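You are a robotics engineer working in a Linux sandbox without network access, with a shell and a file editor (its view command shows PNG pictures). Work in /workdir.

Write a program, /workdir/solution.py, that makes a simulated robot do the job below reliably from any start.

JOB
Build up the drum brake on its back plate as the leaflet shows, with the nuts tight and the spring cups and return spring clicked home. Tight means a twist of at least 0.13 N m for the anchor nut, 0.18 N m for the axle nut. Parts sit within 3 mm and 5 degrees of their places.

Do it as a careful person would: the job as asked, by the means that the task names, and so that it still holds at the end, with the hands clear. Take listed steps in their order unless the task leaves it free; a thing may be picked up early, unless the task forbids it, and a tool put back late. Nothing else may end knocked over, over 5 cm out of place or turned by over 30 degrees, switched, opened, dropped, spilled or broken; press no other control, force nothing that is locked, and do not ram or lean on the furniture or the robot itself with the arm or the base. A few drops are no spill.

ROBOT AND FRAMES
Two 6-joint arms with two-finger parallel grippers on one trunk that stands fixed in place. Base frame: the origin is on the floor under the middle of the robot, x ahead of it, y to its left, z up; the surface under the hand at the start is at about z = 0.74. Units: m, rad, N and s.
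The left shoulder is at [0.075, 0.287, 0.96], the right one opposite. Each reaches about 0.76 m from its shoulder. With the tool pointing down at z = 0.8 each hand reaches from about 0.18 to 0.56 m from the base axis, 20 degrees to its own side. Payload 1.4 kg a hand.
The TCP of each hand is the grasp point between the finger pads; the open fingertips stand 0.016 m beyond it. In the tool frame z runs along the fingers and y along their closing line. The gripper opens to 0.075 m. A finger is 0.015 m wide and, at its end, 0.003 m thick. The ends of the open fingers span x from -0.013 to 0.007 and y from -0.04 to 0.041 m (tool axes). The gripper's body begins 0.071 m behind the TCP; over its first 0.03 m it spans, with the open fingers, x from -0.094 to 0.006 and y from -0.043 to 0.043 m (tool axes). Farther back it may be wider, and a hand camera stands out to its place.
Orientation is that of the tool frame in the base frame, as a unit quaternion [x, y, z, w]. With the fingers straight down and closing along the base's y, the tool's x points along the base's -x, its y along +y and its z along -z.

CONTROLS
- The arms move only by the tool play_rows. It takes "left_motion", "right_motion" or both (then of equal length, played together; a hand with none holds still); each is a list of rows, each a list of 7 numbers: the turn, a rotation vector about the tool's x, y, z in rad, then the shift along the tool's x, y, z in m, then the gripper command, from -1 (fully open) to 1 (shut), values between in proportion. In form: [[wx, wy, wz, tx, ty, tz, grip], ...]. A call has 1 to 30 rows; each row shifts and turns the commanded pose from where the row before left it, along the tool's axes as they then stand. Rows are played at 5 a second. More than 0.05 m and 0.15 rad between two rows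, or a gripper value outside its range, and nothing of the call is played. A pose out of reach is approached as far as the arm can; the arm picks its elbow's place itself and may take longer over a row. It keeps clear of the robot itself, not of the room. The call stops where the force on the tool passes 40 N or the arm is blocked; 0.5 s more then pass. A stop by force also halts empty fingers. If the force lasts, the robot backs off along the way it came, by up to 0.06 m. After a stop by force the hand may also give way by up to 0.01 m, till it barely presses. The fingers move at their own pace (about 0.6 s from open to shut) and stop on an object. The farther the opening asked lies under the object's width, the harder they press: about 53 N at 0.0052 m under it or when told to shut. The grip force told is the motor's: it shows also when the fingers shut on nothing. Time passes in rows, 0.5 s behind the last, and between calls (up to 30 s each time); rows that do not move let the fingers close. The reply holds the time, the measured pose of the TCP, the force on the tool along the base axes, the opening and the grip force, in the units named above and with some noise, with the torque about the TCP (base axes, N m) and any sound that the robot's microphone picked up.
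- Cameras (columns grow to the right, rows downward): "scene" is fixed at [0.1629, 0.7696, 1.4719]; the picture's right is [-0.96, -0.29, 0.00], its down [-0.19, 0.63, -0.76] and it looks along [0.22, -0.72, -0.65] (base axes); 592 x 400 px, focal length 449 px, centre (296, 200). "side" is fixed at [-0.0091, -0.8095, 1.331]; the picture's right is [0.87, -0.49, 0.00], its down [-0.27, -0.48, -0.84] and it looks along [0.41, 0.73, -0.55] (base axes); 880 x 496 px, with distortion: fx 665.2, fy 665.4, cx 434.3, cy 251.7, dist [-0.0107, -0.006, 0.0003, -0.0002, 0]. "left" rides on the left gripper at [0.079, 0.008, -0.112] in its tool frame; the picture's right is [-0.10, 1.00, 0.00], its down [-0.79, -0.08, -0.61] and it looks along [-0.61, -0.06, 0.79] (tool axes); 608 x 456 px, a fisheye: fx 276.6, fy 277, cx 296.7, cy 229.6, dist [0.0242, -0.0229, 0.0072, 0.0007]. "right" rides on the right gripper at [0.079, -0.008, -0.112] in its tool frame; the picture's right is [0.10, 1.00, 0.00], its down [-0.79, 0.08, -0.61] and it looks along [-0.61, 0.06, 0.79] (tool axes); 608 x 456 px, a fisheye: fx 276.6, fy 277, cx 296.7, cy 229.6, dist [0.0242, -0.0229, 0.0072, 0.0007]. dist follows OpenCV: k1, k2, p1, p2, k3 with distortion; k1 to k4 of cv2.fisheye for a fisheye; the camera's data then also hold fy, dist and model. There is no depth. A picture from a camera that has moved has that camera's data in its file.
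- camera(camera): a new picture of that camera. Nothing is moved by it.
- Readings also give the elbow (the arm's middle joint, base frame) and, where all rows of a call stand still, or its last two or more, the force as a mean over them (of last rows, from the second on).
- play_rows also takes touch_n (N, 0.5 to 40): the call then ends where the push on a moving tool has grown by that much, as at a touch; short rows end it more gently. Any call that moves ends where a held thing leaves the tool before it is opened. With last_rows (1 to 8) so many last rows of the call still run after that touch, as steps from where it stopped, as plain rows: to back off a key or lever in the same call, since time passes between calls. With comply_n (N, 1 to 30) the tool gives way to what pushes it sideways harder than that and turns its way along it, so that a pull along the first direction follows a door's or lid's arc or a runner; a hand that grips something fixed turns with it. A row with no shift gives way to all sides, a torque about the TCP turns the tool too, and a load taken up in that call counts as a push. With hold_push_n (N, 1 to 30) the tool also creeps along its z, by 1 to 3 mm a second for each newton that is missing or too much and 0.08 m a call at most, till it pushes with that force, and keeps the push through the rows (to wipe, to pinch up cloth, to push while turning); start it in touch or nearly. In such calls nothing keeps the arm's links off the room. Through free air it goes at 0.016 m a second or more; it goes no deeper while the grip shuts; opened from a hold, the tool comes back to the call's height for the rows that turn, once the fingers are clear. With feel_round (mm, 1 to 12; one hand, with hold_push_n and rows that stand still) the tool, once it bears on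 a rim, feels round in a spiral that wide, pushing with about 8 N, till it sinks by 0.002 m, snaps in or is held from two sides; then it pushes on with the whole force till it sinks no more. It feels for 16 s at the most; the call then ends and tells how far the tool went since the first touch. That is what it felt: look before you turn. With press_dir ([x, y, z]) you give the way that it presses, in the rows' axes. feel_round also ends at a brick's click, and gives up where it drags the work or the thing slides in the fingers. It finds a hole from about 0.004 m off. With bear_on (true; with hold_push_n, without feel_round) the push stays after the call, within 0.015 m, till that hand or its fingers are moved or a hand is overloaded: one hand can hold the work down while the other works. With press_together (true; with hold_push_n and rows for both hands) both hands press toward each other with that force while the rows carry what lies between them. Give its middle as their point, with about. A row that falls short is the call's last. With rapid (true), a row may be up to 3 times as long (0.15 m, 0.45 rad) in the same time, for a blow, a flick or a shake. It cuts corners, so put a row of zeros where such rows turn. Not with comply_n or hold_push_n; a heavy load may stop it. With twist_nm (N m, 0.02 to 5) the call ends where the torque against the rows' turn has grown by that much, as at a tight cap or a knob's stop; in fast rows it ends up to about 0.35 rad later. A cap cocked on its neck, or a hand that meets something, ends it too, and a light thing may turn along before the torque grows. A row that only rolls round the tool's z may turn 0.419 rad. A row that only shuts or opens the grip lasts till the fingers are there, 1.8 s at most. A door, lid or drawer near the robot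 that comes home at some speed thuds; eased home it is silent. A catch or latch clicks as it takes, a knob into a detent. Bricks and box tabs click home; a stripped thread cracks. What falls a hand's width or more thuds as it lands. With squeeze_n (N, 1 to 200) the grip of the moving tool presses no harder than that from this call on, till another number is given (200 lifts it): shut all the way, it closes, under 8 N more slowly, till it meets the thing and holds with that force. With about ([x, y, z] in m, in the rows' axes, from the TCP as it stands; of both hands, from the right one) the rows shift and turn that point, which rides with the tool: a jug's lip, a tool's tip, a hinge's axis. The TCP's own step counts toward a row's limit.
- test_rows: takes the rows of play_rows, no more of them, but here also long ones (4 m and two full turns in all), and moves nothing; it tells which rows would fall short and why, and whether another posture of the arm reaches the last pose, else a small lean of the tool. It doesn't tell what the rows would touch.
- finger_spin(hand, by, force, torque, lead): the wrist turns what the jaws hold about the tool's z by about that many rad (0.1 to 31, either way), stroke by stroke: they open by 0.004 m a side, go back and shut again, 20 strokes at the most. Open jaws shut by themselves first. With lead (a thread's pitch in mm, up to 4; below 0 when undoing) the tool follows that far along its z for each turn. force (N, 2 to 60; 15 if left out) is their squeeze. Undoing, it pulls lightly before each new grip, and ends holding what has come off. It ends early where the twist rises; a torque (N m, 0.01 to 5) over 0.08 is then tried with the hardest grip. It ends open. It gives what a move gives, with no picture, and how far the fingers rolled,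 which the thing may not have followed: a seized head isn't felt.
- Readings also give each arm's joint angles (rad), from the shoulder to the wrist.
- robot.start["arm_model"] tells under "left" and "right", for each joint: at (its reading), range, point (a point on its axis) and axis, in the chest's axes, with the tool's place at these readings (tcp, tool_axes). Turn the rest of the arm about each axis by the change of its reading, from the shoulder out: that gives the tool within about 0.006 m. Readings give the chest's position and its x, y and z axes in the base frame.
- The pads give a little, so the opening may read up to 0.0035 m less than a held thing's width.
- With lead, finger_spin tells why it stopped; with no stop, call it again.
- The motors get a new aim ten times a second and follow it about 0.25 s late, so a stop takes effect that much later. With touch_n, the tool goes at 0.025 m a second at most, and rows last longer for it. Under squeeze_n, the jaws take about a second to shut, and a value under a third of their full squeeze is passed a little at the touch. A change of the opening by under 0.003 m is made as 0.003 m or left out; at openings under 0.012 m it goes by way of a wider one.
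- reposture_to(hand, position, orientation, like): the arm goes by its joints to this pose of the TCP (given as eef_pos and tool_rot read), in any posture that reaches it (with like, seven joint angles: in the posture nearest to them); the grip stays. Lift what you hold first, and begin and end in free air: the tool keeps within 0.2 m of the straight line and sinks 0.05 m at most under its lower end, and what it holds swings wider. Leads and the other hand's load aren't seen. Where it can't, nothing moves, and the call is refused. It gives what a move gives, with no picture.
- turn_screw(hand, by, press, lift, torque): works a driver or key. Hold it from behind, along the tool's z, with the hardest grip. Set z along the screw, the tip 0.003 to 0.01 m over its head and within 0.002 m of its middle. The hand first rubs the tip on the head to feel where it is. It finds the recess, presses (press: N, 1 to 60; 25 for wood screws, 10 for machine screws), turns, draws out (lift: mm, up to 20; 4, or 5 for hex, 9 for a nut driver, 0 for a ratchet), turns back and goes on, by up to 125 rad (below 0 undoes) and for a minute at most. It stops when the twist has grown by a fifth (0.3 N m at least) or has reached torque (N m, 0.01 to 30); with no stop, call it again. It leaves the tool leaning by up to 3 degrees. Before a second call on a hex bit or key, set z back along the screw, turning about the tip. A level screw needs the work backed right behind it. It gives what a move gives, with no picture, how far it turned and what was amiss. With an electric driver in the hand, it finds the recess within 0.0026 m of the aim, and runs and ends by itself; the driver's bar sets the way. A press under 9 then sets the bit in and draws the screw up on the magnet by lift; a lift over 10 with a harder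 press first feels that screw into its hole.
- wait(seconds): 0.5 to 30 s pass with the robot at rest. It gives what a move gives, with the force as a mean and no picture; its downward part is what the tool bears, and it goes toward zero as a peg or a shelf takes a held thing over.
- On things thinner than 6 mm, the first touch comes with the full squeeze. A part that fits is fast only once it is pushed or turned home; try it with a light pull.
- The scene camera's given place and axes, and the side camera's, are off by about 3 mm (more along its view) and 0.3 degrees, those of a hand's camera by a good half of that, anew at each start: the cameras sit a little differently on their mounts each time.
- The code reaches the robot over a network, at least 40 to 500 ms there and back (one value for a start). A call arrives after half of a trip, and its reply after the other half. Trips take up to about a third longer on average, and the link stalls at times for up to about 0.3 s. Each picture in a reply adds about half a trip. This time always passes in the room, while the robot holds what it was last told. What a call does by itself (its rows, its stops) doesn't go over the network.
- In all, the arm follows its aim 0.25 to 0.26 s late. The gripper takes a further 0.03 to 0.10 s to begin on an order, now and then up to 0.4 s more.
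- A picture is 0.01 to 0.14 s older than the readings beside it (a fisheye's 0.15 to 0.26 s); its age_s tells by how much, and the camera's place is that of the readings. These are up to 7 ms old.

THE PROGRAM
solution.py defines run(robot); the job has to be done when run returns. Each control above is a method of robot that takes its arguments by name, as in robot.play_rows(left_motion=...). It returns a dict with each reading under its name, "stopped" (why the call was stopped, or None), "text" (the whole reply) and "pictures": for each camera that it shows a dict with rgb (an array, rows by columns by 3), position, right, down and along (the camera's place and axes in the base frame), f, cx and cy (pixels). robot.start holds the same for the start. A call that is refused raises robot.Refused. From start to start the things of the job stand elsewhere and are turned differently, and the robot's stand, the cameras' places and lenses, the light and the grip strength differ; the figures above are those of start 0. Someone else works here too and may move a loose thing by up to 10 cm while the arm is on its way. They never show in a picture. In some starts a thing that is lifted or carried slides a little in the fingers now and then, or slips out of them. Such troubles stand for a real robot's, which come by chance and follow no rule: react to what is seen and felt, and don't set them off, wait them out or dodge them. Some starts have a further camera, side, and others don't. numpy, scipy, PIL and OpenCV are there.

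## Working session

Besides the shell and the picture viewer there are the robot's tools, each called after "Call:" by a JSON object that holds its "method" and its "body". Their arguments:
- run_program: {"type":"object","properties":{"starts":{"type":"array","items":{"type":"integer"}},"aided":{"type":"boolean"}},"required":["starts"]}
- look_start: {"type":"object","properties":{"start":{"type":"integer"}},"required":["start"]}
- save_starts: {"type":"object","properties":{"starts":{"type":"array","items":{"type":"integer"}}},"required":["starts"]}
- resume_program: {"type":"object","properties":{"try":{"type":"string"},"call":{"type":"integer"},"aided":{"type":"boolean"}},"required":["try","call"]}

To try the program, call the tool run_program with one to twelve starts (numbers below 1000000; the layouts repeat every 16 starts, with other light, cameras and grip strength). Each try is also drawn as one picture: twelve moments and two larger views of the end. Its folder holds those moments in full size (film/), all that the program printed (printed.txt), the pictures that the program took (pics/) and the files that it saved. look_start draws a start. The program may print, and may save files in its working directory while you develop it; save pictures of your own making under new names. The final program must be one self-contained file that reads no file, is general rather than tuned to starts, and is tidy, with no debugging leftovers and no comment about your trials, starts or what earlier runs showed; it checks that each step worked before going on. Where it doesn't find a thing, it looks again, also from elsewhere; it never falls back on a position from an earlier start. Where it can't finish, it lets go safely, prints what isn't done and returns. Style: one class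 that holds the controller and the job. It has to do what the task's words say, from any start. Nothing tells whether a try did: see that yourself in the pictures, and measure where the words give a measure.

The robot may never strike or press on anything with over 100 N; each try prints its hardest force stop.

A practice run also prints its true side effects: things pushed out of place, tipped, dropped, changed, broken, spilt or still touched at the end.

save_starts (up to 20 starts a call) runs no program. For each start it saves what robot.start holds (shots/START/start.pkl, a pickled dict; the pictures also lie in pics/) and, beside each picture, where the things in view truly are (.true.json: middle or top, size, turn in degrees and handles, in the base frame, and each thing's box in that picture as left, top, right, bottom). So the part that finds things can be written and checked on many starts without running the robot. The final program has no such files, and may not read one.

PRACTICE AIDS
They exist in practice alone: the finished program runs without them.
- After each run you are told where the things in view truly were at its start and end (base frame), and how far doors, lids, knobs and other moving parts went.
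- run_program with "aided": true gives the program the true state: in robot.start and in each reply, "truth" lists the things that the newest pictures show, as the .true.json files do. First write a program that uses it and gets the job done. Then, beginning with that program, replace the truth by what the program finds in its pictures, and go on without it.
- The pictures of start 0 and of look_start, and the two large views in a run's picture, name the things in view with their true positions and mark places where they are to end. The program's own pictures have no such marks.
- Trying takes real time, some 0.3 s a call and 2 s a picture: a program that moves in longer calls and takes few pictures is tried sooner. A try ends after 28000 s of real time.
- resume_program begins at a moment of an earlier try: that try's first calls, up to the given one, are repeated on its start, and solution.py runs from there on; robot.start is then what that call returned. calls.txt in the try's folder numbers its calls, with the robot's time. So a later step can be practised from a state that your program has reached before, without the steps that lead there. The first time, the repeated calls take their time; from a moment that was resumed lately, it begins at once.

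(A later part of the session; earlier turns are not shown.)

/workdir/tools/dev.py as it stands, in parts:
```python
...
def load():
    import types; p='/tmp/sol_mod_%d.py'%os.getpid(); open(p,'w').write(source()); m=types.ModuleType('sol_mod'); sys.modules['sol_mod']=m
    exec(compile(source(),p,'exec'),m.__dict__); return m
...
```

```bash
cd /workdir && cat src/65_stock* && sed -n 1,124p src/40_calib*
```

```text
    # ------------------------------------------------------------------ keeping stock

    def lacking(self):
        """The kinds of which not all are mounted yet."""
        return [kind for kind, traits in KINDS.items() if sum(part.kind == kind for part in self.mounted) < traits.count]

    def take_stock(self, views, kinds, near=None):
        """Adds to the loose parts what the views show besides them: large parts of the kinds, and any small ones."""
        kinds = [kind for kind in LARGE if kind in kinds and not any(part.kind == kind and part.seen for part in self.loose)]
        maps, count = self.edge_maps(views) if kinds else None, 32 if near is None else 8
        self.add_large([fit for kind in kinds for fit in (
            self.find_return_spring(views) if kind == "return spring" else self.find_large(kind, views, maps))])
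        self.add_small(views, self.blobs(views, near)[:count])
        if "camshaft" in kinds and not any(part.kind == "camshaft" and part.score > 0.2 for part in self.loose):
            self.add_large(self.find_standing("camshaft", views, self.blobs(views, near, shade=-1)[:count]))
        self.forget_fields(views)
        for part in self.loose:  #dev
            if not part.seen and (near is None or np.linalg.norm(self.middle(part) - near) < ROAMING): self.note("stock", part.kind, self.middle(part), np.arccos(min(1, part.pose[2, 2])) / DEG, {k: round(float(v), 2) for k, v in part.odds.items()})  #dev

    def add_large(self, fits):
        """Adds the best good fit of each kind to the loose parts."""
        added = set()
        for fit in sorted(fits, key=lambda fit: -fit.score):
            if fit.score > 0.2 and fit.kind not in added and not any(self.overlap(fit, part) for part in self.loose):
                fit.odds = {fit.kind: fit.score}
                self.loose.append(fit)
                added.add(fit.kind)

    def overlap(self, body, other):
        """Whether two fits claim the same room."""
        points = self.carry(body.pose, body.shape.balls[::3, :3])
        return np.mean(self.distance([other], points) < 3 * MM) > 0.35

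    def add_small(self, views, blobs):
        """Adds what lies at each blob to the loose parts, with the odds of its being each kind."""
        for _, spot in blobs:
            rivals = self.find_small(views, spot, self.small_kinds()) if self.distance(self.loose, spot[None])[0] > 5 * MM else []
            for rival in rivals:
                rival.score -= np.clip(abs(self.lowest(rival) - self.lowest(self.grounded(rival))) / MM - 5, 0, 10) * 0.02
            if rivals:
                best = max(rivals, key=lambda rival: rival.score)
                best.odds = {rival.kind: rival.score for rival in sorted(rivals, key=lambda rival: rival.score)}
                if best.score > 0.08 and not any(self.overlap(best, part) for part in self.loose):
                    self.loose.append(best)
            if sum(view.fields is not None for view in views) > 8:
                self.forget_fields(views)

    def approach(self, hand, body, side):
        """Brings the hand's camera close to a body, from one side of the line from the shoulder; tells whether it could."""
        point, size = self.middle(body), np.linalg.norm(body.shape.high - body.shape.low)
        turns, tilts, backs, depths = (grid.ravel() for grid in np.meshgrid(
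            np.arange(-10, 61, 10) * DEG, np.arange(0, 46, 5) * DEG, (0.02, 0.04), np.array([0.04, 0.06, 0.09]) + 0.25 * size))
        axes = self.tool_turn(np.arctan2(*(point - hand.shoulder)[1::-1]) + side * turns, tilts)
        poses = self.frames(point - np.einsum("nij,nj->ni", axes, np.c_[backs, 0 * backs, depths]), axes)
        eyes, bodies = poses[:, :3] @ hand.mount[:, 3], self.obstacles()
        costs = sum(self.strain(hand, self.frame(-UP * sag) @ poses, hand.opening, [*bodies, body]) for sag in (0, 0.012))
        costs += np.linalg.norm(eyes - point, axis=1) * 12 + np.abs(turns - 40 * DEG)
        points = self.carry(body.pose, body.shape.balls[::9, :3]) + UP * 3 * MM
        usable = np.argsort(costs)[:min(np.isfinite(costs).sum(), 150)]
        for index in usable:
            costs[index] += 4 * self.hidden(self.obstacles(body), points, eyes[index]).mean()
        if len(usable):
            self.travel(hand, poses[min(usable, key=costs.__getitem__)], exact=False)
        return len(usable) > 0

    def inspect(self, part):
        """Takes a close look at a listed part from two sides, and lists instead what is there."""
        hand = self.nearer_hand(part)
        self.park(self.other(hand))
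        self.tag = "inspect " + part.kind  #dev
        self.open_to(hand, FULL_OPENING)
        return self.examine(part, [self.look(hand) for side in SIDES if self.approach(hand, part, side)])

    def examine(self, part, views):
        """Replaces a listed part by what close views show at its place, and looks round there if it has gone."""
        point = self.middle(part)
        self.loose = [other for other in self.loose if other is not part and (
            other.seen or other.kind in LARGE or np.linalg.norm(self.middle(other) - point) > 0.02)]
        if not views:
            return []
        rivals = self.large_rivals(part, views) if part.kind in LARGE else []
        if part.kind == "camshaft" or not any(rival.score > 0.25 for rival in rivals):
            near = [(np.linalg.norm(spot - point) * 10 - odd, spot) for odd, spot in self.blobs(views, point, 0.035)]
            rivals += self.small_rivals(views, min(near, key=lambda entry: entry[0], default=(0, point))[1])
        rivals.sort(key=lambda rival: -rival.score)
        found = [rival for rival in rivals[:1] if rival.score > 0.22]
        for other in found:
            other.seen, other.odds = True, {other.kind: 1.0}
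            other.rivals = " ".join("%s/%.0f:%.2f" % (r.kind, np.arccos(np.clip(r.pose[2, 2], -1, 1)) / DEG, r.score) for r in rivals[1:4])  #dev
            self.note("inspected", other.kind, self.middle(other), np.arccos(min(1, other.pose[2, 2])) / DEG, other.score, other.rivals)  #dev
        self.loose += found
        if part.odds.get(part.kind, 0) > 0.3 and not any(other.kind in part.odds for other in found):
            self.take_stock(views, [part.kind], point)
        self.forget_fields(views)
        return found

    def grounded(self, body):
        """The body, set down on what is under it; flat parts may lie on the boards' stands."""
        points, flat = self.middle(body)[None], body.kind in ("link", "washer")
        if flat or "shoe" in body.kind:
            points = self.carry(body.pose, body.shape.balls[::3, :3]) * 0.85 + points * 0.15
        floor = np.percentile(self.floor_under(points, [self.plate, *self.boards, *self.mounted], 0.01 * flat), 88)
        return self.body(body.kind, self.frame(UP * (floor - self.lowest(body))) @ body.pose)

    def fit_apart(self, body, views, tilt, rise=1.3 * MM, leeway=3.5 * MM):
        """A body fitted to each view by itself, at the mean of the fits; it scores less where they disagree."""
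        fits, others = [], self.obstacles()
        for view in views:
            fits.append(self.home_in(fits[-1] if fits else body, view, leeway + 4 * MM, rise, tilt, others))
        middles, weights = np.array([self.middle(fit) for fit in fits]), [max(fit.score, 0.05) ** 2 for fit in fits]
        turn = Rotation.from_matrix([fit.pose[:3, :3] for fit in fits]).mean(weights).as_matrix()
        mean = self.body(body.kind, self.frame(np.average(middles, 0, weights) - turn @ body.shape.centre, turn))
        mean.score = np.mean([fit.score for fit in fits]) - 20 * max(np.linalg.norm(np.ptp(middles, axis=0)) - leeway, 0)
        mean.fits = fits  #dev
        return mean

    def large_rivals(self, part, views):
        """Close fits of a large part and of what it may have been mistaken for, lying level or as it was seen."""
        if part.kind == "return spring":
            return self.find_return_spring(views)
        trials, rivals = [part], []
        if "shoe" in part.kind:
            trials.append(self.body("left shoe" if part.kind == "right shoe" else "right shoe", part.pose @ self.frame(turn=(0, 0, np.pi))))
        for trial in trials:
            level = self.grounded(self.settled(trial, self.resting(trial.kind, trial.pose[:3, :3])[0]))
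            rivals += [self.fit_apart(level, views, 0), self.fit_apart(trial, views, 0.05, 3 * MM)]
            rivals[-1].score -= 0.05
        return rivals

    def small_rivals(self, views, spot, tried=()):
        """Close fits of the small parts of the colours seen at a spot, at rest or else leaning on something."""
        colours = {self.colour_near(view, spot) for view in views}.difference(tried)
        kinds = [kind for kind in self.small_kinds() if KINDS[kind].colour in colours]
        rivals = []
        for by_stain, tilts, enough in ((True, None, 1), (False, None, 0.3), (True, (25, 55, 125, 155), 0.48)):
            if not any(rival.score > enough for rival in rivals):
                for order in (views, views[::-1])[:len(views)]:
                    for guess in self.guesses(order[0], spot, kinds, by_stain, tilts):
                        rivals.append(self.fit_apart(guess, order, 0.25, 3 * MM) if tilts else self.fit_apart(guess, order, 0))
                        rivals[-1].score -= 0.06 * bool(tilts)
        if rivals and not tried:
            rivals += self.small_rivals(views, self.middle(max(rivals, key=lambda rival: rival.score)), colours)
        return rivals

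    def small_kinds(self):
        return [kind for kind in self.lacking() if kind not in LARGE or kind == "camshaft"]

    def promise(self, part, place):
        """How likely a listed part is to be one for a place, and how handy; any unsure small part of its colour may be."""
        alike = not part.seen and KINDS[part.kind].colour == KINDS[place.kind].colour and {part.kind, place.kind} <= {*self.small_kinds()}
        odds = part.odds.get(place.kind, part.score - 0.4 if alike and part.score > 0.25 else -np.inf)
        return (odds + 0.2 * (part.kind == place.kind) + 0.1 * abs(part.pose[2, 2]) * (1 + (odds > 0.25))
                - 0.3 * np.linalg.norm(self.middle(part) - place.pose[:3, 3]))

    def fetch(self, place, shunned):
        """Finds a loose part for a place and makes sure of it from close by; looks over the table again if need be."""
        for patience, side in ((6, 1), (5, -1), (8, 0)):
            for _ in range(patience):
                likely = [part for part in self.loose if self.promise(part, place) > -1 and not any(part is other for other in shunned)]
                if not likely:
                    break
                part = max(likely, key=lambda part: self.promise(part, place))
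                for found in [part] if part.seen else self.inspect(part):
                    if found.kind == place.kind:
                        return found
            if side:
                views = self.resurvey(side)
                self.loose = [part for part in self.loose if part.seen and (side > 0 and part.score > 0.35 or any(part is other for other in shunned))]
                self.take_stock(views, self.lacking())
        return None

    def resurvey(self, side):
        """New pictures of the table, from lower down and from one side."""
        self.tag = "resurvey"  #dev
        views = []
        for hand in self.hands:
            self.park(self.other(hand))
            self.open_to(hand, 0.0)
            for x, out in PATCHES:
                patch = self.body("patch", self.plate.pose @ self.frame((x, -hand.side * out, 0)))
                views += [self.look(hand)] if self.approach(hand, patch, side) else []
        self.anchor(views)
        return views
    # ------------------------------------------------------------------ calibration

    def calibrate_mount(self, hand, views):
        """Finds where the camera sits from the outlines of the open fingers."""
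        lines = [(np.array(line) + [0, FULL_OPENING / 2 / MM, 0]) * [1, side, 1] for line in FINGER_LINES for side in (1, -1)]
        fingers = Record(shape=self.rods(*[(0, line) for line in lines]), pose=np.eye(4))
        bare = [Record(rgb=view.rgb, lens=view.lens, pose=hand.given_mount, free=view.lit, fields=None) for view in views]
        found = self.fit([fingers], bare, np.eye(4), np.r_[np.full(3, 2 * MM), np.zeros(3)], (5, 3, 2, 1.2, 1))
        self.note("mount", hand.name, found.state[:3] / MM, found.score)  #dev
        if found.score > 0.2:
            hand.mount = self.inverse(found.move) @ hand.given_mount

    def search_plane(self, view, shape, pose, offsets, span):
        """Moves a shape over a level plane, by each offset and then a span of pixels; gives the best fit."""
        trials = []
        for offset in offsets:
            body = Record(shape=shape, pose=self.frame((*offset[:2], 0)) @ pose @ self.frame(turn=(0, 0, offset[2])))
            edges = self.visible_edges(view, [body])
            if len(edges.points) > 20:
                score, shift = self.best_shifts(view, edges, span)[0]
                axes = self.frame(body.pose[:3, 3])
                body.pose[:2, 3] += np.linalg.lstsq(self.edge_slopes(view, edges, axes)[:, :2], edges.normals @ shift)[0]
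                trials.append((score, body))
        fits = []
        for _, body in sorted(trials, key=lambda trial: -trial[0])[:4]:
            found = self.fit([body], [view], self.frame(body.pose[:3, 3]), np.array([0.01, 0.01, 0.001, 0, 0, 0.02]), (4, 3, 2, 1.2))
            fits.append((found.score * found.amount, found.move @ body.pose))
        return max(fits, key=lambda entry: entry[0], default=(0, pose))

    def find_plate(self):
        """Places the back plate roughly from the fixed camera."""
        view = self.make_view(self.robot.camera(camera="scene")["pictures"]["scene"])
        offsets = [(x, y, 0) for x in np.arange(0.3, 0.76, 0.05) for y in np.arange(-0.25, 0.26, 0.05)]
        score, self.plate.pose = self.search_plane(view, self.plate.shape, self.frame((0, 0, TABLE_GUESS + PLATE_HEIGHT)), offsets, 16)
        self.plate.pose[:3, :3] = np.eye(3)
        self.plate_guess, self.surroundings.pose = self.plate.pose[:3, 3].copy(), self.plate.pose.copy()
        self.note("plate", score, self.plate_guess)  #dev

    def sight_plate(self, view, span=0, others=(), boards=(), least=0.18):
        """Fits a view's pose to the plate and what is mounted on it; a good fit is kept for the arm's model."""
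        bodies = [self.plate, *self.mounted, *boards]
        edges = self.visible_edges(view, bodies, others)
        if edges.weights.sum() < 120:
            return None
        pose, starts = view.pose, [np.zeros(6)]
        if span:
            peaks = []
            for roll in np.arange(-(span // 15), span // 15 + 1) * 2.5 * DEG:
                view.pose = pose @ self.frame(turn=(0, 0, -roll))
                for score, shift in self.best_shifts(view, self.visible_edges(view, bodies, others), span, 3):
                    peaks.append((score, np.r_[0, 0, 0, -shift[1] / view.lens.fy, shift[0] / view.lens.fx, roll]))
            view.pose, starts = pose, [start for _, start in sorted(peaks, key=lambda peak: -peak[0])[:1 + span // 8]]
        spread = np.repeat([2 * MM + span * 0.15 * MM, (0.4 + span * 0.08) * DEG], 3)
        reaches = (6, 4, 3, 2, 1.2, 0.8) if span else (2.5, 1.5, 1, 0.8)
        found = max((self.fit(bodies, [view], pose, spread, reaches, others, start) for start in starts), key=lambda fit: fit.score)
        self.note("sight", view.hand.name, found.score, found.amount, found.state[:3] / MM, found.state[3:] / DEG)  #dev
        if found.score < least:
            return None
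        scatter = np.linalg.inv(found.information + np.eye(6)) + np.diag(np.repeat([0.4 * MM, 0.08 * DEG], 3) ** 2)
        return Record(hand=view.hand, joints=view.joints, lag=view.lag, information=found.information, score=found.score,
                      camera=self.inverse(self.plate.pose) @ self.inverse(found.move) @ pose,
                      whiten=np.linalg.cholesky(np.linalg.inv(scatter)).T)

    def calibrate_arms(self, sightings, free_plate):
        """Fits both arms' joint errors, and if asked the plate's place, to sightings of the plate."""
        now = np.r_[self.plate.pose[:3, 3], self.twist(self.plate.pose)[5]]
        mean = np.r_[ARM_MEAN, ARM_MEAN, np.r_[self.plate_guess, 0] if free_plate else now]
        spread = np.r_[ARM_SPREAD, ARM_SPREAD, np.array([0.008, 0.008, 0.003, 0.05]) * (1 if free_plate else 1e-4)]

        def misfits(scaled):
            values, rows = mean + scaled * spread, []
            self.plate.pose = self.frame(values[-4:-1], (0, 0, values[-1]))
            for hand, model in zip(self.hands, values[:-4].reshape(2, -1)):
                self.set_model(hand, model)
                own = [sighting for sighting in sightings if sighting.hand is hand]
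                if own:
                    joints, lag = np.array([s.joints for s in own]), np.array([s.lag for s in own])
                    cameras = self.forward(hand, joints + self.joint_error(model, joints, lag)) @ hand.mount
                    gaps = np.linalg.inv(self.plate.pose @ np.array([s.camera for s in own])) @ cameras
                    gaps = np.c_[gaps[:, :3, 3], Rotation.from_matrix(gaps[:, :3, :3]).as_rotvec()]
                    rows.append(np.einsum("nij,nj->ni", np.array([s.whiten for s in own]), gaps))
            return np.vstack(rows).ravel()

        scaled = (np.r_[self.hands[0].model, self.hands[1].model, now] - mean) / spread
        misfit = misfits(scaled)
        for _ in range(3):
            slopes = np.array([misfits(scaled + step) - misfit for step in np.eye(len(scaled)) * 1e-4]).T / 1e-4
            weights = np.ones(len(misfit))
            for _ in range(6):
                step = -np.linalg.solve(slopes.T @ (slopes * weights[:, None]) + np.eye(len(scaled)),
                                        slopes.T @ (weights * misfit) + scaled)
                weights = np.repeat(1 / (1 + ((misfit + slopes @ step).reshape(-1, 6) ** 2).sum(1) / 20), 6)
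            scaled = scaled + step
            misfit = misfits(scaled)
        self.chi = np.median(20 / weights - 20)  #dev
        self.note("calibrated", len(sightings), self.chi, self.twist(self.plate.pose)[[0, 1, 2, 5]], *[hand.model[:6] / DEG for hand in self.hands])  #dev

    def repose(self, view):
        """Gives an earlier view the pose that the arm's present model gives it."""
        hand = view.hand
        view.pose = self.forward(hand, view.joints + self.joint_error(hand.model, view.joints, view.lag)) @ hand.mount

    def calibrate(self, views):
        """Calibrates both arms from views, the one with most of the plate in it first."""
        for view in views:
            self.repose(view)
        views = sorted(views, key=lambda view: -self.visible_edges(view, [self.plate]).weights.sum())
        for spans in ((60, 30, 20, 12), (8,)):
            sightings = []
            for view in views:
                self.repose(view)
                known = sum(sighting.hand is view.hand for sighting in sightings)
                sighting = self.sight_plate(view, spans[min(known, len(spans) - 1)])
                view.fields = None
                if sighting:
                    sightings.append(sighting)
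                    if len(spans) > 1:
                        self.calibrate_arms(sightings, True)
            if sightings:
                self.calibrate_arms(sightings, True)
        self.sightings = sightings
        for view in views:
            self.repose(view)
```

```bash
cd /workdir && ls shots/4 shots/4/pics; python - <<'E'
import json,glob
seen={}
for f in glob.glob('shots/4/pics/*.true.json'):
    d=json.load(open(f))
    for t in (d if isinstance(d,list) else d.get('things',d)):
        seen[t['name']]=t
for k,t in seen.items(): print(k,{a:b for a,b in t.items() if a in('middle','top','size','turn')})
E
cat src/15_shapes.py | head -60
```

```text
shots/4:
pics
start.pkl

shots/4/pics:
000_left.json
000_left.png
000_left.true.json
000_right.json
000_right.png
000_right.true.json
000_scene.json
000_scene.png
000_scene.true.json
000_side.json
000_side.png
000_side.true.json
anchor bush {'size': [0.017, 0.017, 0.019]}
left trailer brakeshoe {'size': [0.108, 0.193, 0.034]}
cam roller {'size': [0.021, 0.021, 0.014]}
blue steady spring {'size': [0.016, 0.015, 0.014]}
right trailer brakeshoe {'size': [0.108, 0.193, 0.034]}
flanged cam bush {'size': [0.028, 0.028, 0.021]}
brake camshaft {'size': [0.019, 0.042, 0.05]}
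anchor link {'size': [0.072, 0.024, 0.005]}
alloy hub {'size': [0.096, 0.096, 0.052]}
black axle washer {'size': [0.036, 0.036, 0.004]}
spring cup {'size': [0.019, 0.019, 0.009]}
anchor nut {'size': [0.017, 0.02, 0.01]}
    @staticmethod
    def box(x0, x1, y0, y1):
        return np.array([(x0, y0), (x1, y0), (x1, y1), (x0, y1)], float)

    def nut_shape(self, flats, height, bore):
        corners = np.arange(30, 360, 60) * DEG
        return self.shape(self.prism(np.c_[np.cos(corners), np.sin(corners)] * flats / 3 ** 0.5, 0, height, self.arc(bore / 2)))

    def shoe_shape(self, side):
        """A shoe about the plate's middle: web, rim, lining, roller pin and spring post."""
        arc, prism, mirror = self.arc, self.prism, np.array([1, side])
        eye, hole, nose, post = np.array([ANCHOR_PIN, STEADY_PIN, ROLLER_PIN, SPRING_POST])
        web = np.vstack([arc(72, 33, 148), arc(16.6, -10, -180, eye), arc(107, 148, 32), arc(11, 0, -132, nose)])
        rim = np.vstack([arc(110, 32, 148), arc(107, 148, 32)])
        lining = np.vstack([arc(114.5, 37.6, 142.4), arc(110, 142.4, 37.6)])
        return self.shape(prism(web * mirror, 15, 19, arc(9.25, at=eye) * mirror, arc(4.3, at=hole) * mirror),
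                          prism(rim * mirror, 0, 34), prism(lining * mirror, 0, 34),
                          self.tube(7.8, 19, 31.5, at=nose * mirror), self.tube(4.6, 19, 28.5, at=post * mirror))

    def return_spring_shape(self):
        """The coil along y, and the wires and rings that run on from its top."""
        reach, ring = SPRING_POST[1], np.c_[self.arc(5.4, 0, 359), np.full(len(self.arc(5.4, 0, 359)), RING_RISE)]
        wires = [[(0, COIL_END * side, RING_RISE), (0, (reach - 5.4) * side, RING_RISE)] for side in SIDES]
        rings = [ring + [0, reach * side, 0] for side in SIDES]
        return self.rods((COIL_RADIUS, [(0, -COIL_END, 0), (0, COIL_END, 0)]), *[(RING_WIRE, line) for line in wires + rings])

    def make_shapes(self):
        """The things of the job, in mm, each as it stands when mounted."""
        tube, prism, shape, arc, box = self.tube, self.prism, self.shape, self.arc, self.box
        anchors, steadies = ([np.multiply(pin, (1, side)) for side in SIDES] for pin in (ANCHOR_PIN, STEADY_PIN))
        slab = prism(box(-165, 165, -120, 120), -12, 0)
        return {
            "plate": shape(prism(arc(122), -4, 0, arc(10, at=CAM_HOLE)), tube(60, 0, 4.2), tube(33.3, 4.2, 26),
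                           tube(20, 26, 74), tube(16, 74, 96), *[tube(10, 0, 20, at=pin) for pin in anchors],
                           *[tube(9.5, 20, 36, at=pin) for pin in anchors], *[tube(6, 0, 40, at=pin) for pin in steadies]),
            "stand": shape(prism(box(-95, 95, -95, 95), -50, -4)),
            "surroundings": shape(*[prism(box(168 + 0.57 * z, 420, -226, 230), z - 50, z - 20) for z in range(0, 280, 30)],
                                  *[prism(arc(radius, at=(62, 580)), z - 50, z - 25) for z, radius in RAG_HEAP]),
            "patch": shape(prism(box(-90, 90, -90, 90), -38, -37)),
            "left board": shape(slab, tube(30.7, 0, 16, 15.3, CAMSHAFT_HOLDER), tube(36, 0, 7, 21, (-83.2, 88.5)),
                                *[prism(box(-150.4, -126.4, y - 10, y + 10), 0, 16) for y in (-72.5, 72.5)],
                                *[prism(box(-97, -66, y - 3, y + 3), 0, 8) for y in (-55, -75)]),
            "right board": shape(slab, *[prism(box(-125, -94, y - 2, y + 2), 0, 8) for y in (52, 76)]),
            "anchor bush": shape(tube(17, 0, 19, 11.4)),
            "cam bush": shape(tube(18.4, 0, 12.7, 14.7), tube(28, 12.7, 21, 14.7)),
            "left shoe": self.shoe_shape(1),
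            "right shoe": self.shoe_shape(-1),
            "camshaft": shape(tube(13, 0, 24.4), tube(17.2, 24.4, 36), prism(np.vstack([CAM_HEAD, -CAM_HEAD]), 36, 50)),
            "roller": shape(tube(20.7, 0, 14, 9.7)),
            "link": shape(prism(np.vstack([arc(12, 0, 180, (0, 24)), arc(12, 180, 360, (0, -24))]), 0, 5,
                                arc(5.8, at=(0, 24)), arc(5.8, at=(0, -24)))),
            "anchor nut": self.nut_shape(16.8, 9.8, 11.2),
            "steady spring": shape(tube(15.6, 0, 13.6, 12)),
            "cup": shape(tube(18.8, 0, 9.2, 14.8), tube(17.5, -0.3, 3.2, 7)),
            "return spring": self.return_spring_shape(),
            "hub": shape(tube(46.6, 0, 20), tube(96, 20, 29), tube(46.6, 29, 52, 38), tube(38, 29, 52, 25.2), tube(25.2, 0, 52, 21.6)),
            "washer": shape(tube(36, 0, 4.2, 18.1)),
            "axle nut": self.nut_shape(24, 13, 17.2),
        }
```

View /workdir/shots/4/pics/000_scene.png

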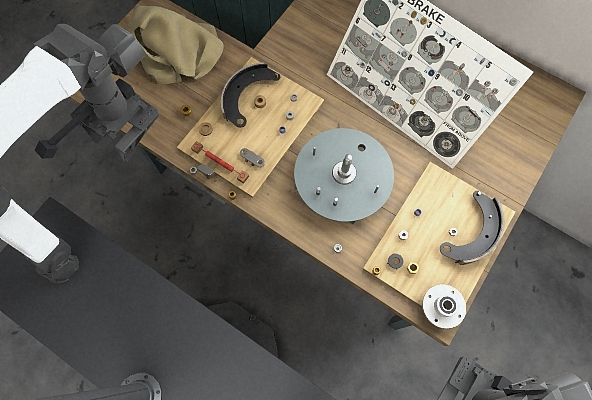

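```bash
cd /workdir && grep -n "plate.pose\|surroundings\|TABLE_EDGES" src/*.py | grep -v "#dev" | cut -c1-200
```

```text
src/05_class.py:53:TABLE_EDGES = (-200, -410)
src/05_class.py:144:        self.plate_guess = self.plate.pose[:3, 3].copy()
src/05_class.py:145:        self.surroundings = self.body("surroundings", self.plate.pose)
src/15_shapes.py:37:            "surroundings": shape(*[prism(box(168 + 0.57 * z, 420, -226, 230), z - 50, z - 20) for z in range(0, 280, 30)],
src/25_stain.py:16:        off_table = (self.carry(self.inverse(self.surroundings.pose), ends)[..., :2] < np.multiply(TABLE_EDGES, MM)).any(-1)
src/40_calib.py:34:        score, self.plate.pose = self.search_plane(view, self.plate.shape, self.frame((0, 0, TABLE_GUESS + PLATE_HEIGHT)), offsets, 16)
src/40_calib.py:35:        self.plate.pose[:3, :3] = np.eye(3)
src/40_calib.py:36:        self.plate_guess, self.surroundings.pose = self.plate.pose[:3, 3].copy(), self.plate.pose.copy()
src/40_calib.py:61:                      camera=self.inverse(self.plate.pose) @ self.inverse(found.move) @ pose,
src/40_calib.py:66:        now = np.r_[self.plate.pose[:3, 3], self.twist(self.plate.pose)[5]]
src/40_calib.py:72:            self.plate.pose = self.frame(values[-4:-1], (0, 0, values[-1]))
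src/40_calib.py:79:                    gaps = np.linalg.inv(self.plate.pose @ np.array([s.camera for s in own])) @ cameras
src/50_move.py:4:        return self.plate.pose[2, 3] - PLATE_HEIGHT
src/50_move.py:7:        stand = self.body("stand", self.plate.pose)
src/50_move.py:8:        return [body for body in (self.plate, stand, self.surroundings, *self.boards, *self.mounted, *self.loose)
src/50_move.py:192:        centre, views = self.plate.pose[:3, 3], []
src/60_find.py:103:            trials = self.sweep(maps, trials, 3, lambda spot: 0.2 < side * (spot[1] - self.plate.pose[1, 3]) < 0.4)
src/60_find.py:106:            self.boards.append(max(trials, key=lambda trial: trial.score - 3 * abs((trial.pose - self.plate.pose)[0, 3])))
src/60_find.py:126:            view.pose, view.fields = self.plate.pose @ sighting.camera if sighting else view.pose, None
src/60_find.py:163:        return np.linalg.norm(point - self.plate.pose[:3, 3]) > 0.11 and self.distance([self.surroundings], point[None])[0] > 5 * MM
src/60_find.py:261:        peaks[peaks] = self.distance([self.surroundings], grid[peaks]) > 5 * MM
src/60_find.py:320:        on_wood = spot[2] < self.plate.pose[2, 3]
src/65_stock.py:181:                patch = self.body("patch", self.plate.pose @ self.frame((x, -hand.side * out, 0)))
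src/70_plan.py:145:        spots = self.carry(self.plate.pose, np.c_[x.ravel(), y.ravel(), np.zeros(x.size)])
src/70_plan.py:147:        spots = spots[(spots[:, 0] > 0.285) & (spots[:, 2] < self.plate.pose[2, 3] - 0.02)]
src/80_handle.py:110:            x, y, _, _, _, yaw = self.twist(self.inverse(self.plate.pose) @ view.pose @ self.inverse(sighting.camera))
src/80_handle.py:114:                move = self.plate.pose @ self.frame((x, y, 0), UP * yaw) @ self.inverse(self.plate.pose)
src/80_handle.py:117:            view.pose = self.plate.pose @ sighting.camera
src/87_cam.py:15:        return (self.heading(cam.pose) - self.heading(self.plate.pose)) % np.pi - np.pi / 2
```

```bash
cd /workdir && ls exp; cat exp/full.py; cat tools/build.py; cat exp/harness.py 2>/dev/null | head -120
```

```text
full.py
ident.py
ins.py
ins2.py
peck.py
probe.py
seq1.py
seq2.py
stiff.py
survey.py
survey2.py
def audit(s):
    T=s.things() or []
    for i,p in enumerate(s.places()):
        s.note('FINAL',i,p.kind); s.tr(s.middle(s.body(p.kind,p.pose)),.012)
def job(s,first=0):
    for i,p in enumerate(s.places()):
        if i<first: continue
        s.note('=====',i,p.kind); t=s.reply['time_s']; ok=s.mount(p); ok and p.kind in ROUND_THE_CAM and s.note('SQUARE',s.square_cam()); s.note('RESULT',i,p.kind,ok,s.reply['time_s']-t); s.checkpoint(); s.dump()
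        if not ok: print('failed',i,p.kind)
        if not ok and i in (0,1,3,4,16): break
        if s.reply['time_s']>4200: print('too long'); break
    s.clear_hands()
    for h in s.hands:
        if s.approach(h,s.body('hub',s.plate.pose),1): s.locate(h); audit(s); s.park(h); break
def experiment(s):
    s.tag='survey'; V=s.get_bearings(); s.find_boards(V,s.edge_maps(V)); s.take_stock(V,LARGE); V=None; s.checkpoint()
    job(s)
import sys,re; sys.path.insert(0,'/workdir/tools')
from dev import source
s=source()
if len(sys.argv)>1: s+=open('/workdir/tools/harness.py').read()+open(sys.argv[1]).read()
else: s=''.join(l for l in s.splitlines(True) if not l.rstrip().endswith('#dev'))
compile(s,'solution.py','exec'); open('/workdir/solution.py','w').write(s); print(len(s.splitlines()),'lines')
```

```bash
cd /workdir && cat tools/harness.py; cat tools/dry.py | head -60; cat tools/ed.py
```

```text
# ---------------------------------------------------------------- development harness
import pickle, time, os, sys, traceback
cv2.setNumThreads(1)
def fmt(a):
    if isinstance(a,(float,np.floating)): return '%.3g'%a if abs(a)<100 else '%.0f'%a
    if isinstance(a,np.ndarray): return '['+' '.join('%.4g'%round(x,4) if np.abs(a).max()<1 and a.size!=6 else '%.2f'%x for x in a.ravel())+']'
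    return str(a)
class Proxy:
    def __init__(s,r,job,first=0): s.r=r; s.n=first; s.job=job; s.start=r.start; s.Refused=r.Refused; s.truth=r.start.get('truth'); s.txt=open('replies.txt','w')
    def __getattr__(s,k):
        def f(**kw):
            out=getattr(s.r,k)(**kw); s.n+=1; s.truth=out.get('truth') or s.truth
            if k!='camera':
                s.txt.write('#%d %s %s\n%s\n'%(s.n,k,{a:(len(b) if isinstance(b,list) and len(b)!=3 else b) for a,b in kw.items()},'\n'.join(l for l in out['text'].split('\n') if not l.startswith(('left_','right_','chest','truth'))))); s.txt.flush()
            return out
        return f
class Dev(BrakeBuilder):
    def __init__(s,robot):
        s.logf=open('log.txt','w'); s.t0=time.time(); s.kept=[]; BrakeBuilder.__init__(s,Proxy(robot,s))
    def note(s,*a): s.logf.write('%d %.0f %.0f '%(s.robot.n,s.reply['time_s'],time.time()-s.t0)+' '.join(map(fmt,a))+'\n'); s.logf.flush()
    def keep(s,v):
        v.n=s.robot.n; h=v.hand
        s.kept.append(dict(n=v.n,hand=h.name,joints=v.joints,lag=v.lag,width=v.width,pose=v.pose.copy(),tag=getattr(s,'tag',None),held=h.held and h.held.kind,grip=h.grip,grasp=h.grasp,local=h.local,truth=s.robot.truth,mounted=[(b.kind,b.pose.copy()) for b in s.mounted],loose=[(b.kind,b.pose.copy(),b.seen) for b in s.loose]))
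    def dump(s):
        pickle.dump(dict(kept=s.kept,boards=[(b.kind,b.pose) for b in s.boards],plate=s.plate.pose,hands={h.name:(h.model,h.mount) for h in s.hands},sightings=[{**vars(x),'hand':x.hand.name} for x in s.sightings]),open('state.pkl','wb'))
    def checkpoint(s,**extra):
        for p in s.loose+s.mounted+[h.held for h in s.hands if h.held]: p.__dict__.pop('views',None)
        class P(pickle.Pickler):
            def persistent_id(_,o): return next((k for k,v in s.shapes.items() if v is o),None) if isinstance(o,Record) else None
        P(open('ck%d.pkl'%s.robot.n,'wb')).dump(({k:v for k,v in vars(s).items() if k not in('robot','shapes','logf','t0','kept','reply','odd')},extra)); s.note('CHECKPOINT',s.robot.n,getattr(s,'tag',''))
    def restore(s,run,n):
        class U(pickle.Unpickler):
            def persistent_load(_,k): return s.shapes[k]
        d,extra=U(open('/workdir/runs/%s/ck%d.pkl'%(run,n),'rb')).load(); vars(s).update(d); s.robot.n=n; s.take_reply(s.robot.start); return extra
    def tr(s,point,r=.03):
        T=[t for t in (s.things() or []) if np.linalg.norm(np.array(t['centre'])-point)<r] if s.robot.truth else []
        for t in T: s.note('  TRUE',t['name'],(np.array(t['centre'])-point)/MM,t.get('tilt'),t.get('yaw'))
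    def things(s):
        t=s.robot.truth; return t['things'] if isinstance(t,dict) else t
def run(robot):
    job=Dev(robot)
    try: experiment(job)
    except Exception: job.note(traceback.format_exc()); print(traceback.format_exc()[-150:])
    job.note('end',job.reply['time_s'],time.process_time()); job.dump()
def LAYOUT(s):
    import re
    m=re.search(r'start(\d+)',os.getcwd())
    if m: return int(m.group(1))%16
    d=[np.linalg.norm([np.subtract(pickle.load(open('/workdir/shots/%d/start.pkl'%i,'rb'))[k],s.robot.start[k]) for k in('left_eef_pos','right_eef_pos')]) for i in range(16)]
    return int(np.argmin(d))
# dry run of the whole job with a kinematic stand-in and no real vision
import sys; sys.path.insert(0,'/workdir/tools')
from fake import *
import plans,time
g={}; exec(open('/workdir/solution.py').read(),g); os.makedirs('/workdir/tmp/fake',exist_ok=True); J=plans.withtrue(sys.argv[1]); os.chdir('/workdir/tmp/fake')
D=g['Dev']
D.sight_plate=lambda *a,**k:None; D.resight=lambda *a:True
def shut(s,h,w,squeeze=0): s.set_opening(h,w); return True
D.shut=shut; D.inspect=lambda s,p:[p]; D.wiggle0=D.wiggle; D.wiggle=lambda s,h,p,f:(s.wiggle0(h,p,f)[0]*[0,0,1],0); D.sits=lambda *a:True
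ch=D.click_home; D.click_home=lambda s,h,p:(ch(s,h,p),setattr(s,"snapped",True),True)[2]; to=D.turn_on; D.turn_on=lambda s,sw,n,p:(to(s,sw,n,p),s.stands_firm(sw.hand,p.kind),n.left<1e-4)[2]
so=D.set_opening
def set_opening(s,h,o,**k):
    so(s,h,o,**k)
    if o==0 and k.get("squeeze_n")==15: h.width=.03
D.set_opening=set_opening; stk=D.stroke; D.stroke=lambda s,*a:(stk(s,*a),False)[1]
sc=D.sight_cam; asks=[]
def sight_cam(s,cam,v):
    k=cam.pose; sc(s,cam,v); cam.pose=k; asks.append(0); a=(0.2 if len(asks)%2 else 0)
    cam.pose=s.frame(k[:3,3],s.spin(2,s.heading(s.plate.pose)+np.pi/2+a)); cam.pose=s.frame(k[:3,3],s.spin(2,np.pi/2+a)); return a
D.sight_cam=sight_cam
ca=D.caught
def caught(s,h,p,l,f):
    ca(s,h,p,l,f); p.pin=np.array([0,0,f]); s.settle(h,s.over(h,p,np.array([0,0,max(f,l-.012)]))); s.snapped=True
    if p.kind in g["CLIPS"]: s.snapped=False; s.click_home(h,p)
    return True
D.caught=caught
pa=D.passage
def passage(s,h,a,b):
    lack,legs=pa(s,h,a,b)
    if lack>.003 and os.environ.get('LACK'):
        J_=np.vstack([legs[0][0],np.linspace(*legs[1][0],25),legs[2][0]]); room=s.gaps(h,J_,h.opening,s.obstacles(),s.load_balls(h))[0]; i,j=np.unravel_index(room.argmin(),room.shape); c,r,f=s.arm_balls(h,J_[i],h.opening,s.load_balls(h))
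        print('\nLACK',s.tag,h.name,round(lack*1e3,1),'room',(room.min()*1e3).round(1),'ends',(room[[0,-1]].min(1)*1e3).round(1),i,len(legs[0][0]),len(J_),'ball',j,len(r),r[j],c[j].round(3),'from',a[:3,3].round(2),'to',b[:3,3].round(2),'top',s.forward(h,legs[1][0])[:,2,3].round(2),'head',round(s.heading(b)/.01745),round(s.tilt(b)/.01745))
    return lack,legs
D.passage=passage
sh=D.sight_held
def sight_held(s,h,v): k=h.grip,h.grasp; sh(s,h,v); h.grip,h.grasp=k
D.sight_held=sight_held; sp=D.sight_placed; D.sight_placed=lambda s,v,p:(sp(s,v,p),s.body(p.kind,s.frame(np.array([0,0,.003*('nut' in p.kind)]))@p.pose))[1]
s=D(Fake(int(sys.argv[1])%16)); s.plate.pose=s.surroundings.pose=J.plate.pose; s.boards=[s.body(b.kind,b.pose) for b in J.boards]
for b in J.loose: s.list_loose(s.body(b.kind,b.pose))
s.move_both([s.stance(h,*g['PARKED']) for h in s.hands])
if os.environ.get('RS'): print(len(s.resurvey(1)),len(s.resurvey(-1)),s.reply['time_s'])
for i,p in enumerate(s.places()):
    s.note('=====',i,p.kind); t=s.reply['time_s']; t0=time.process_time(); ok=s.mount(p); ok and p.kind in g["ROUND_THE_CAM"] and print("sq",s.square_cam(),end=" "); print(p.kind,ok,round(s.reply['time_s']-t),round(time.process_time()-t0),end='; ',flush=True)
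def sub(f,a,b):
    f='/workdir/'+f; s=open(f).read(); assert s.count(a)>=1,(f,a); open(f,'w').write(s.replace(a,b))
def method(f,name,text):
    # replace a whole method (with decorator) by text
    import re
    f='/workdir/'+f; s=open(f).read(); m=re.search(r'(    @staticmethod\n)?    def %s\(.*?\n(?=\n    (?:def |@|# ---)|\n*\Z)'%name,s,re.S); assert m,name
    t=text.strip('\n'); open(f,'w').write(s[:m.start()]+t+'\n'+s[m.end():] if t else s[:m.start()]+s[m.end()+1:])
```

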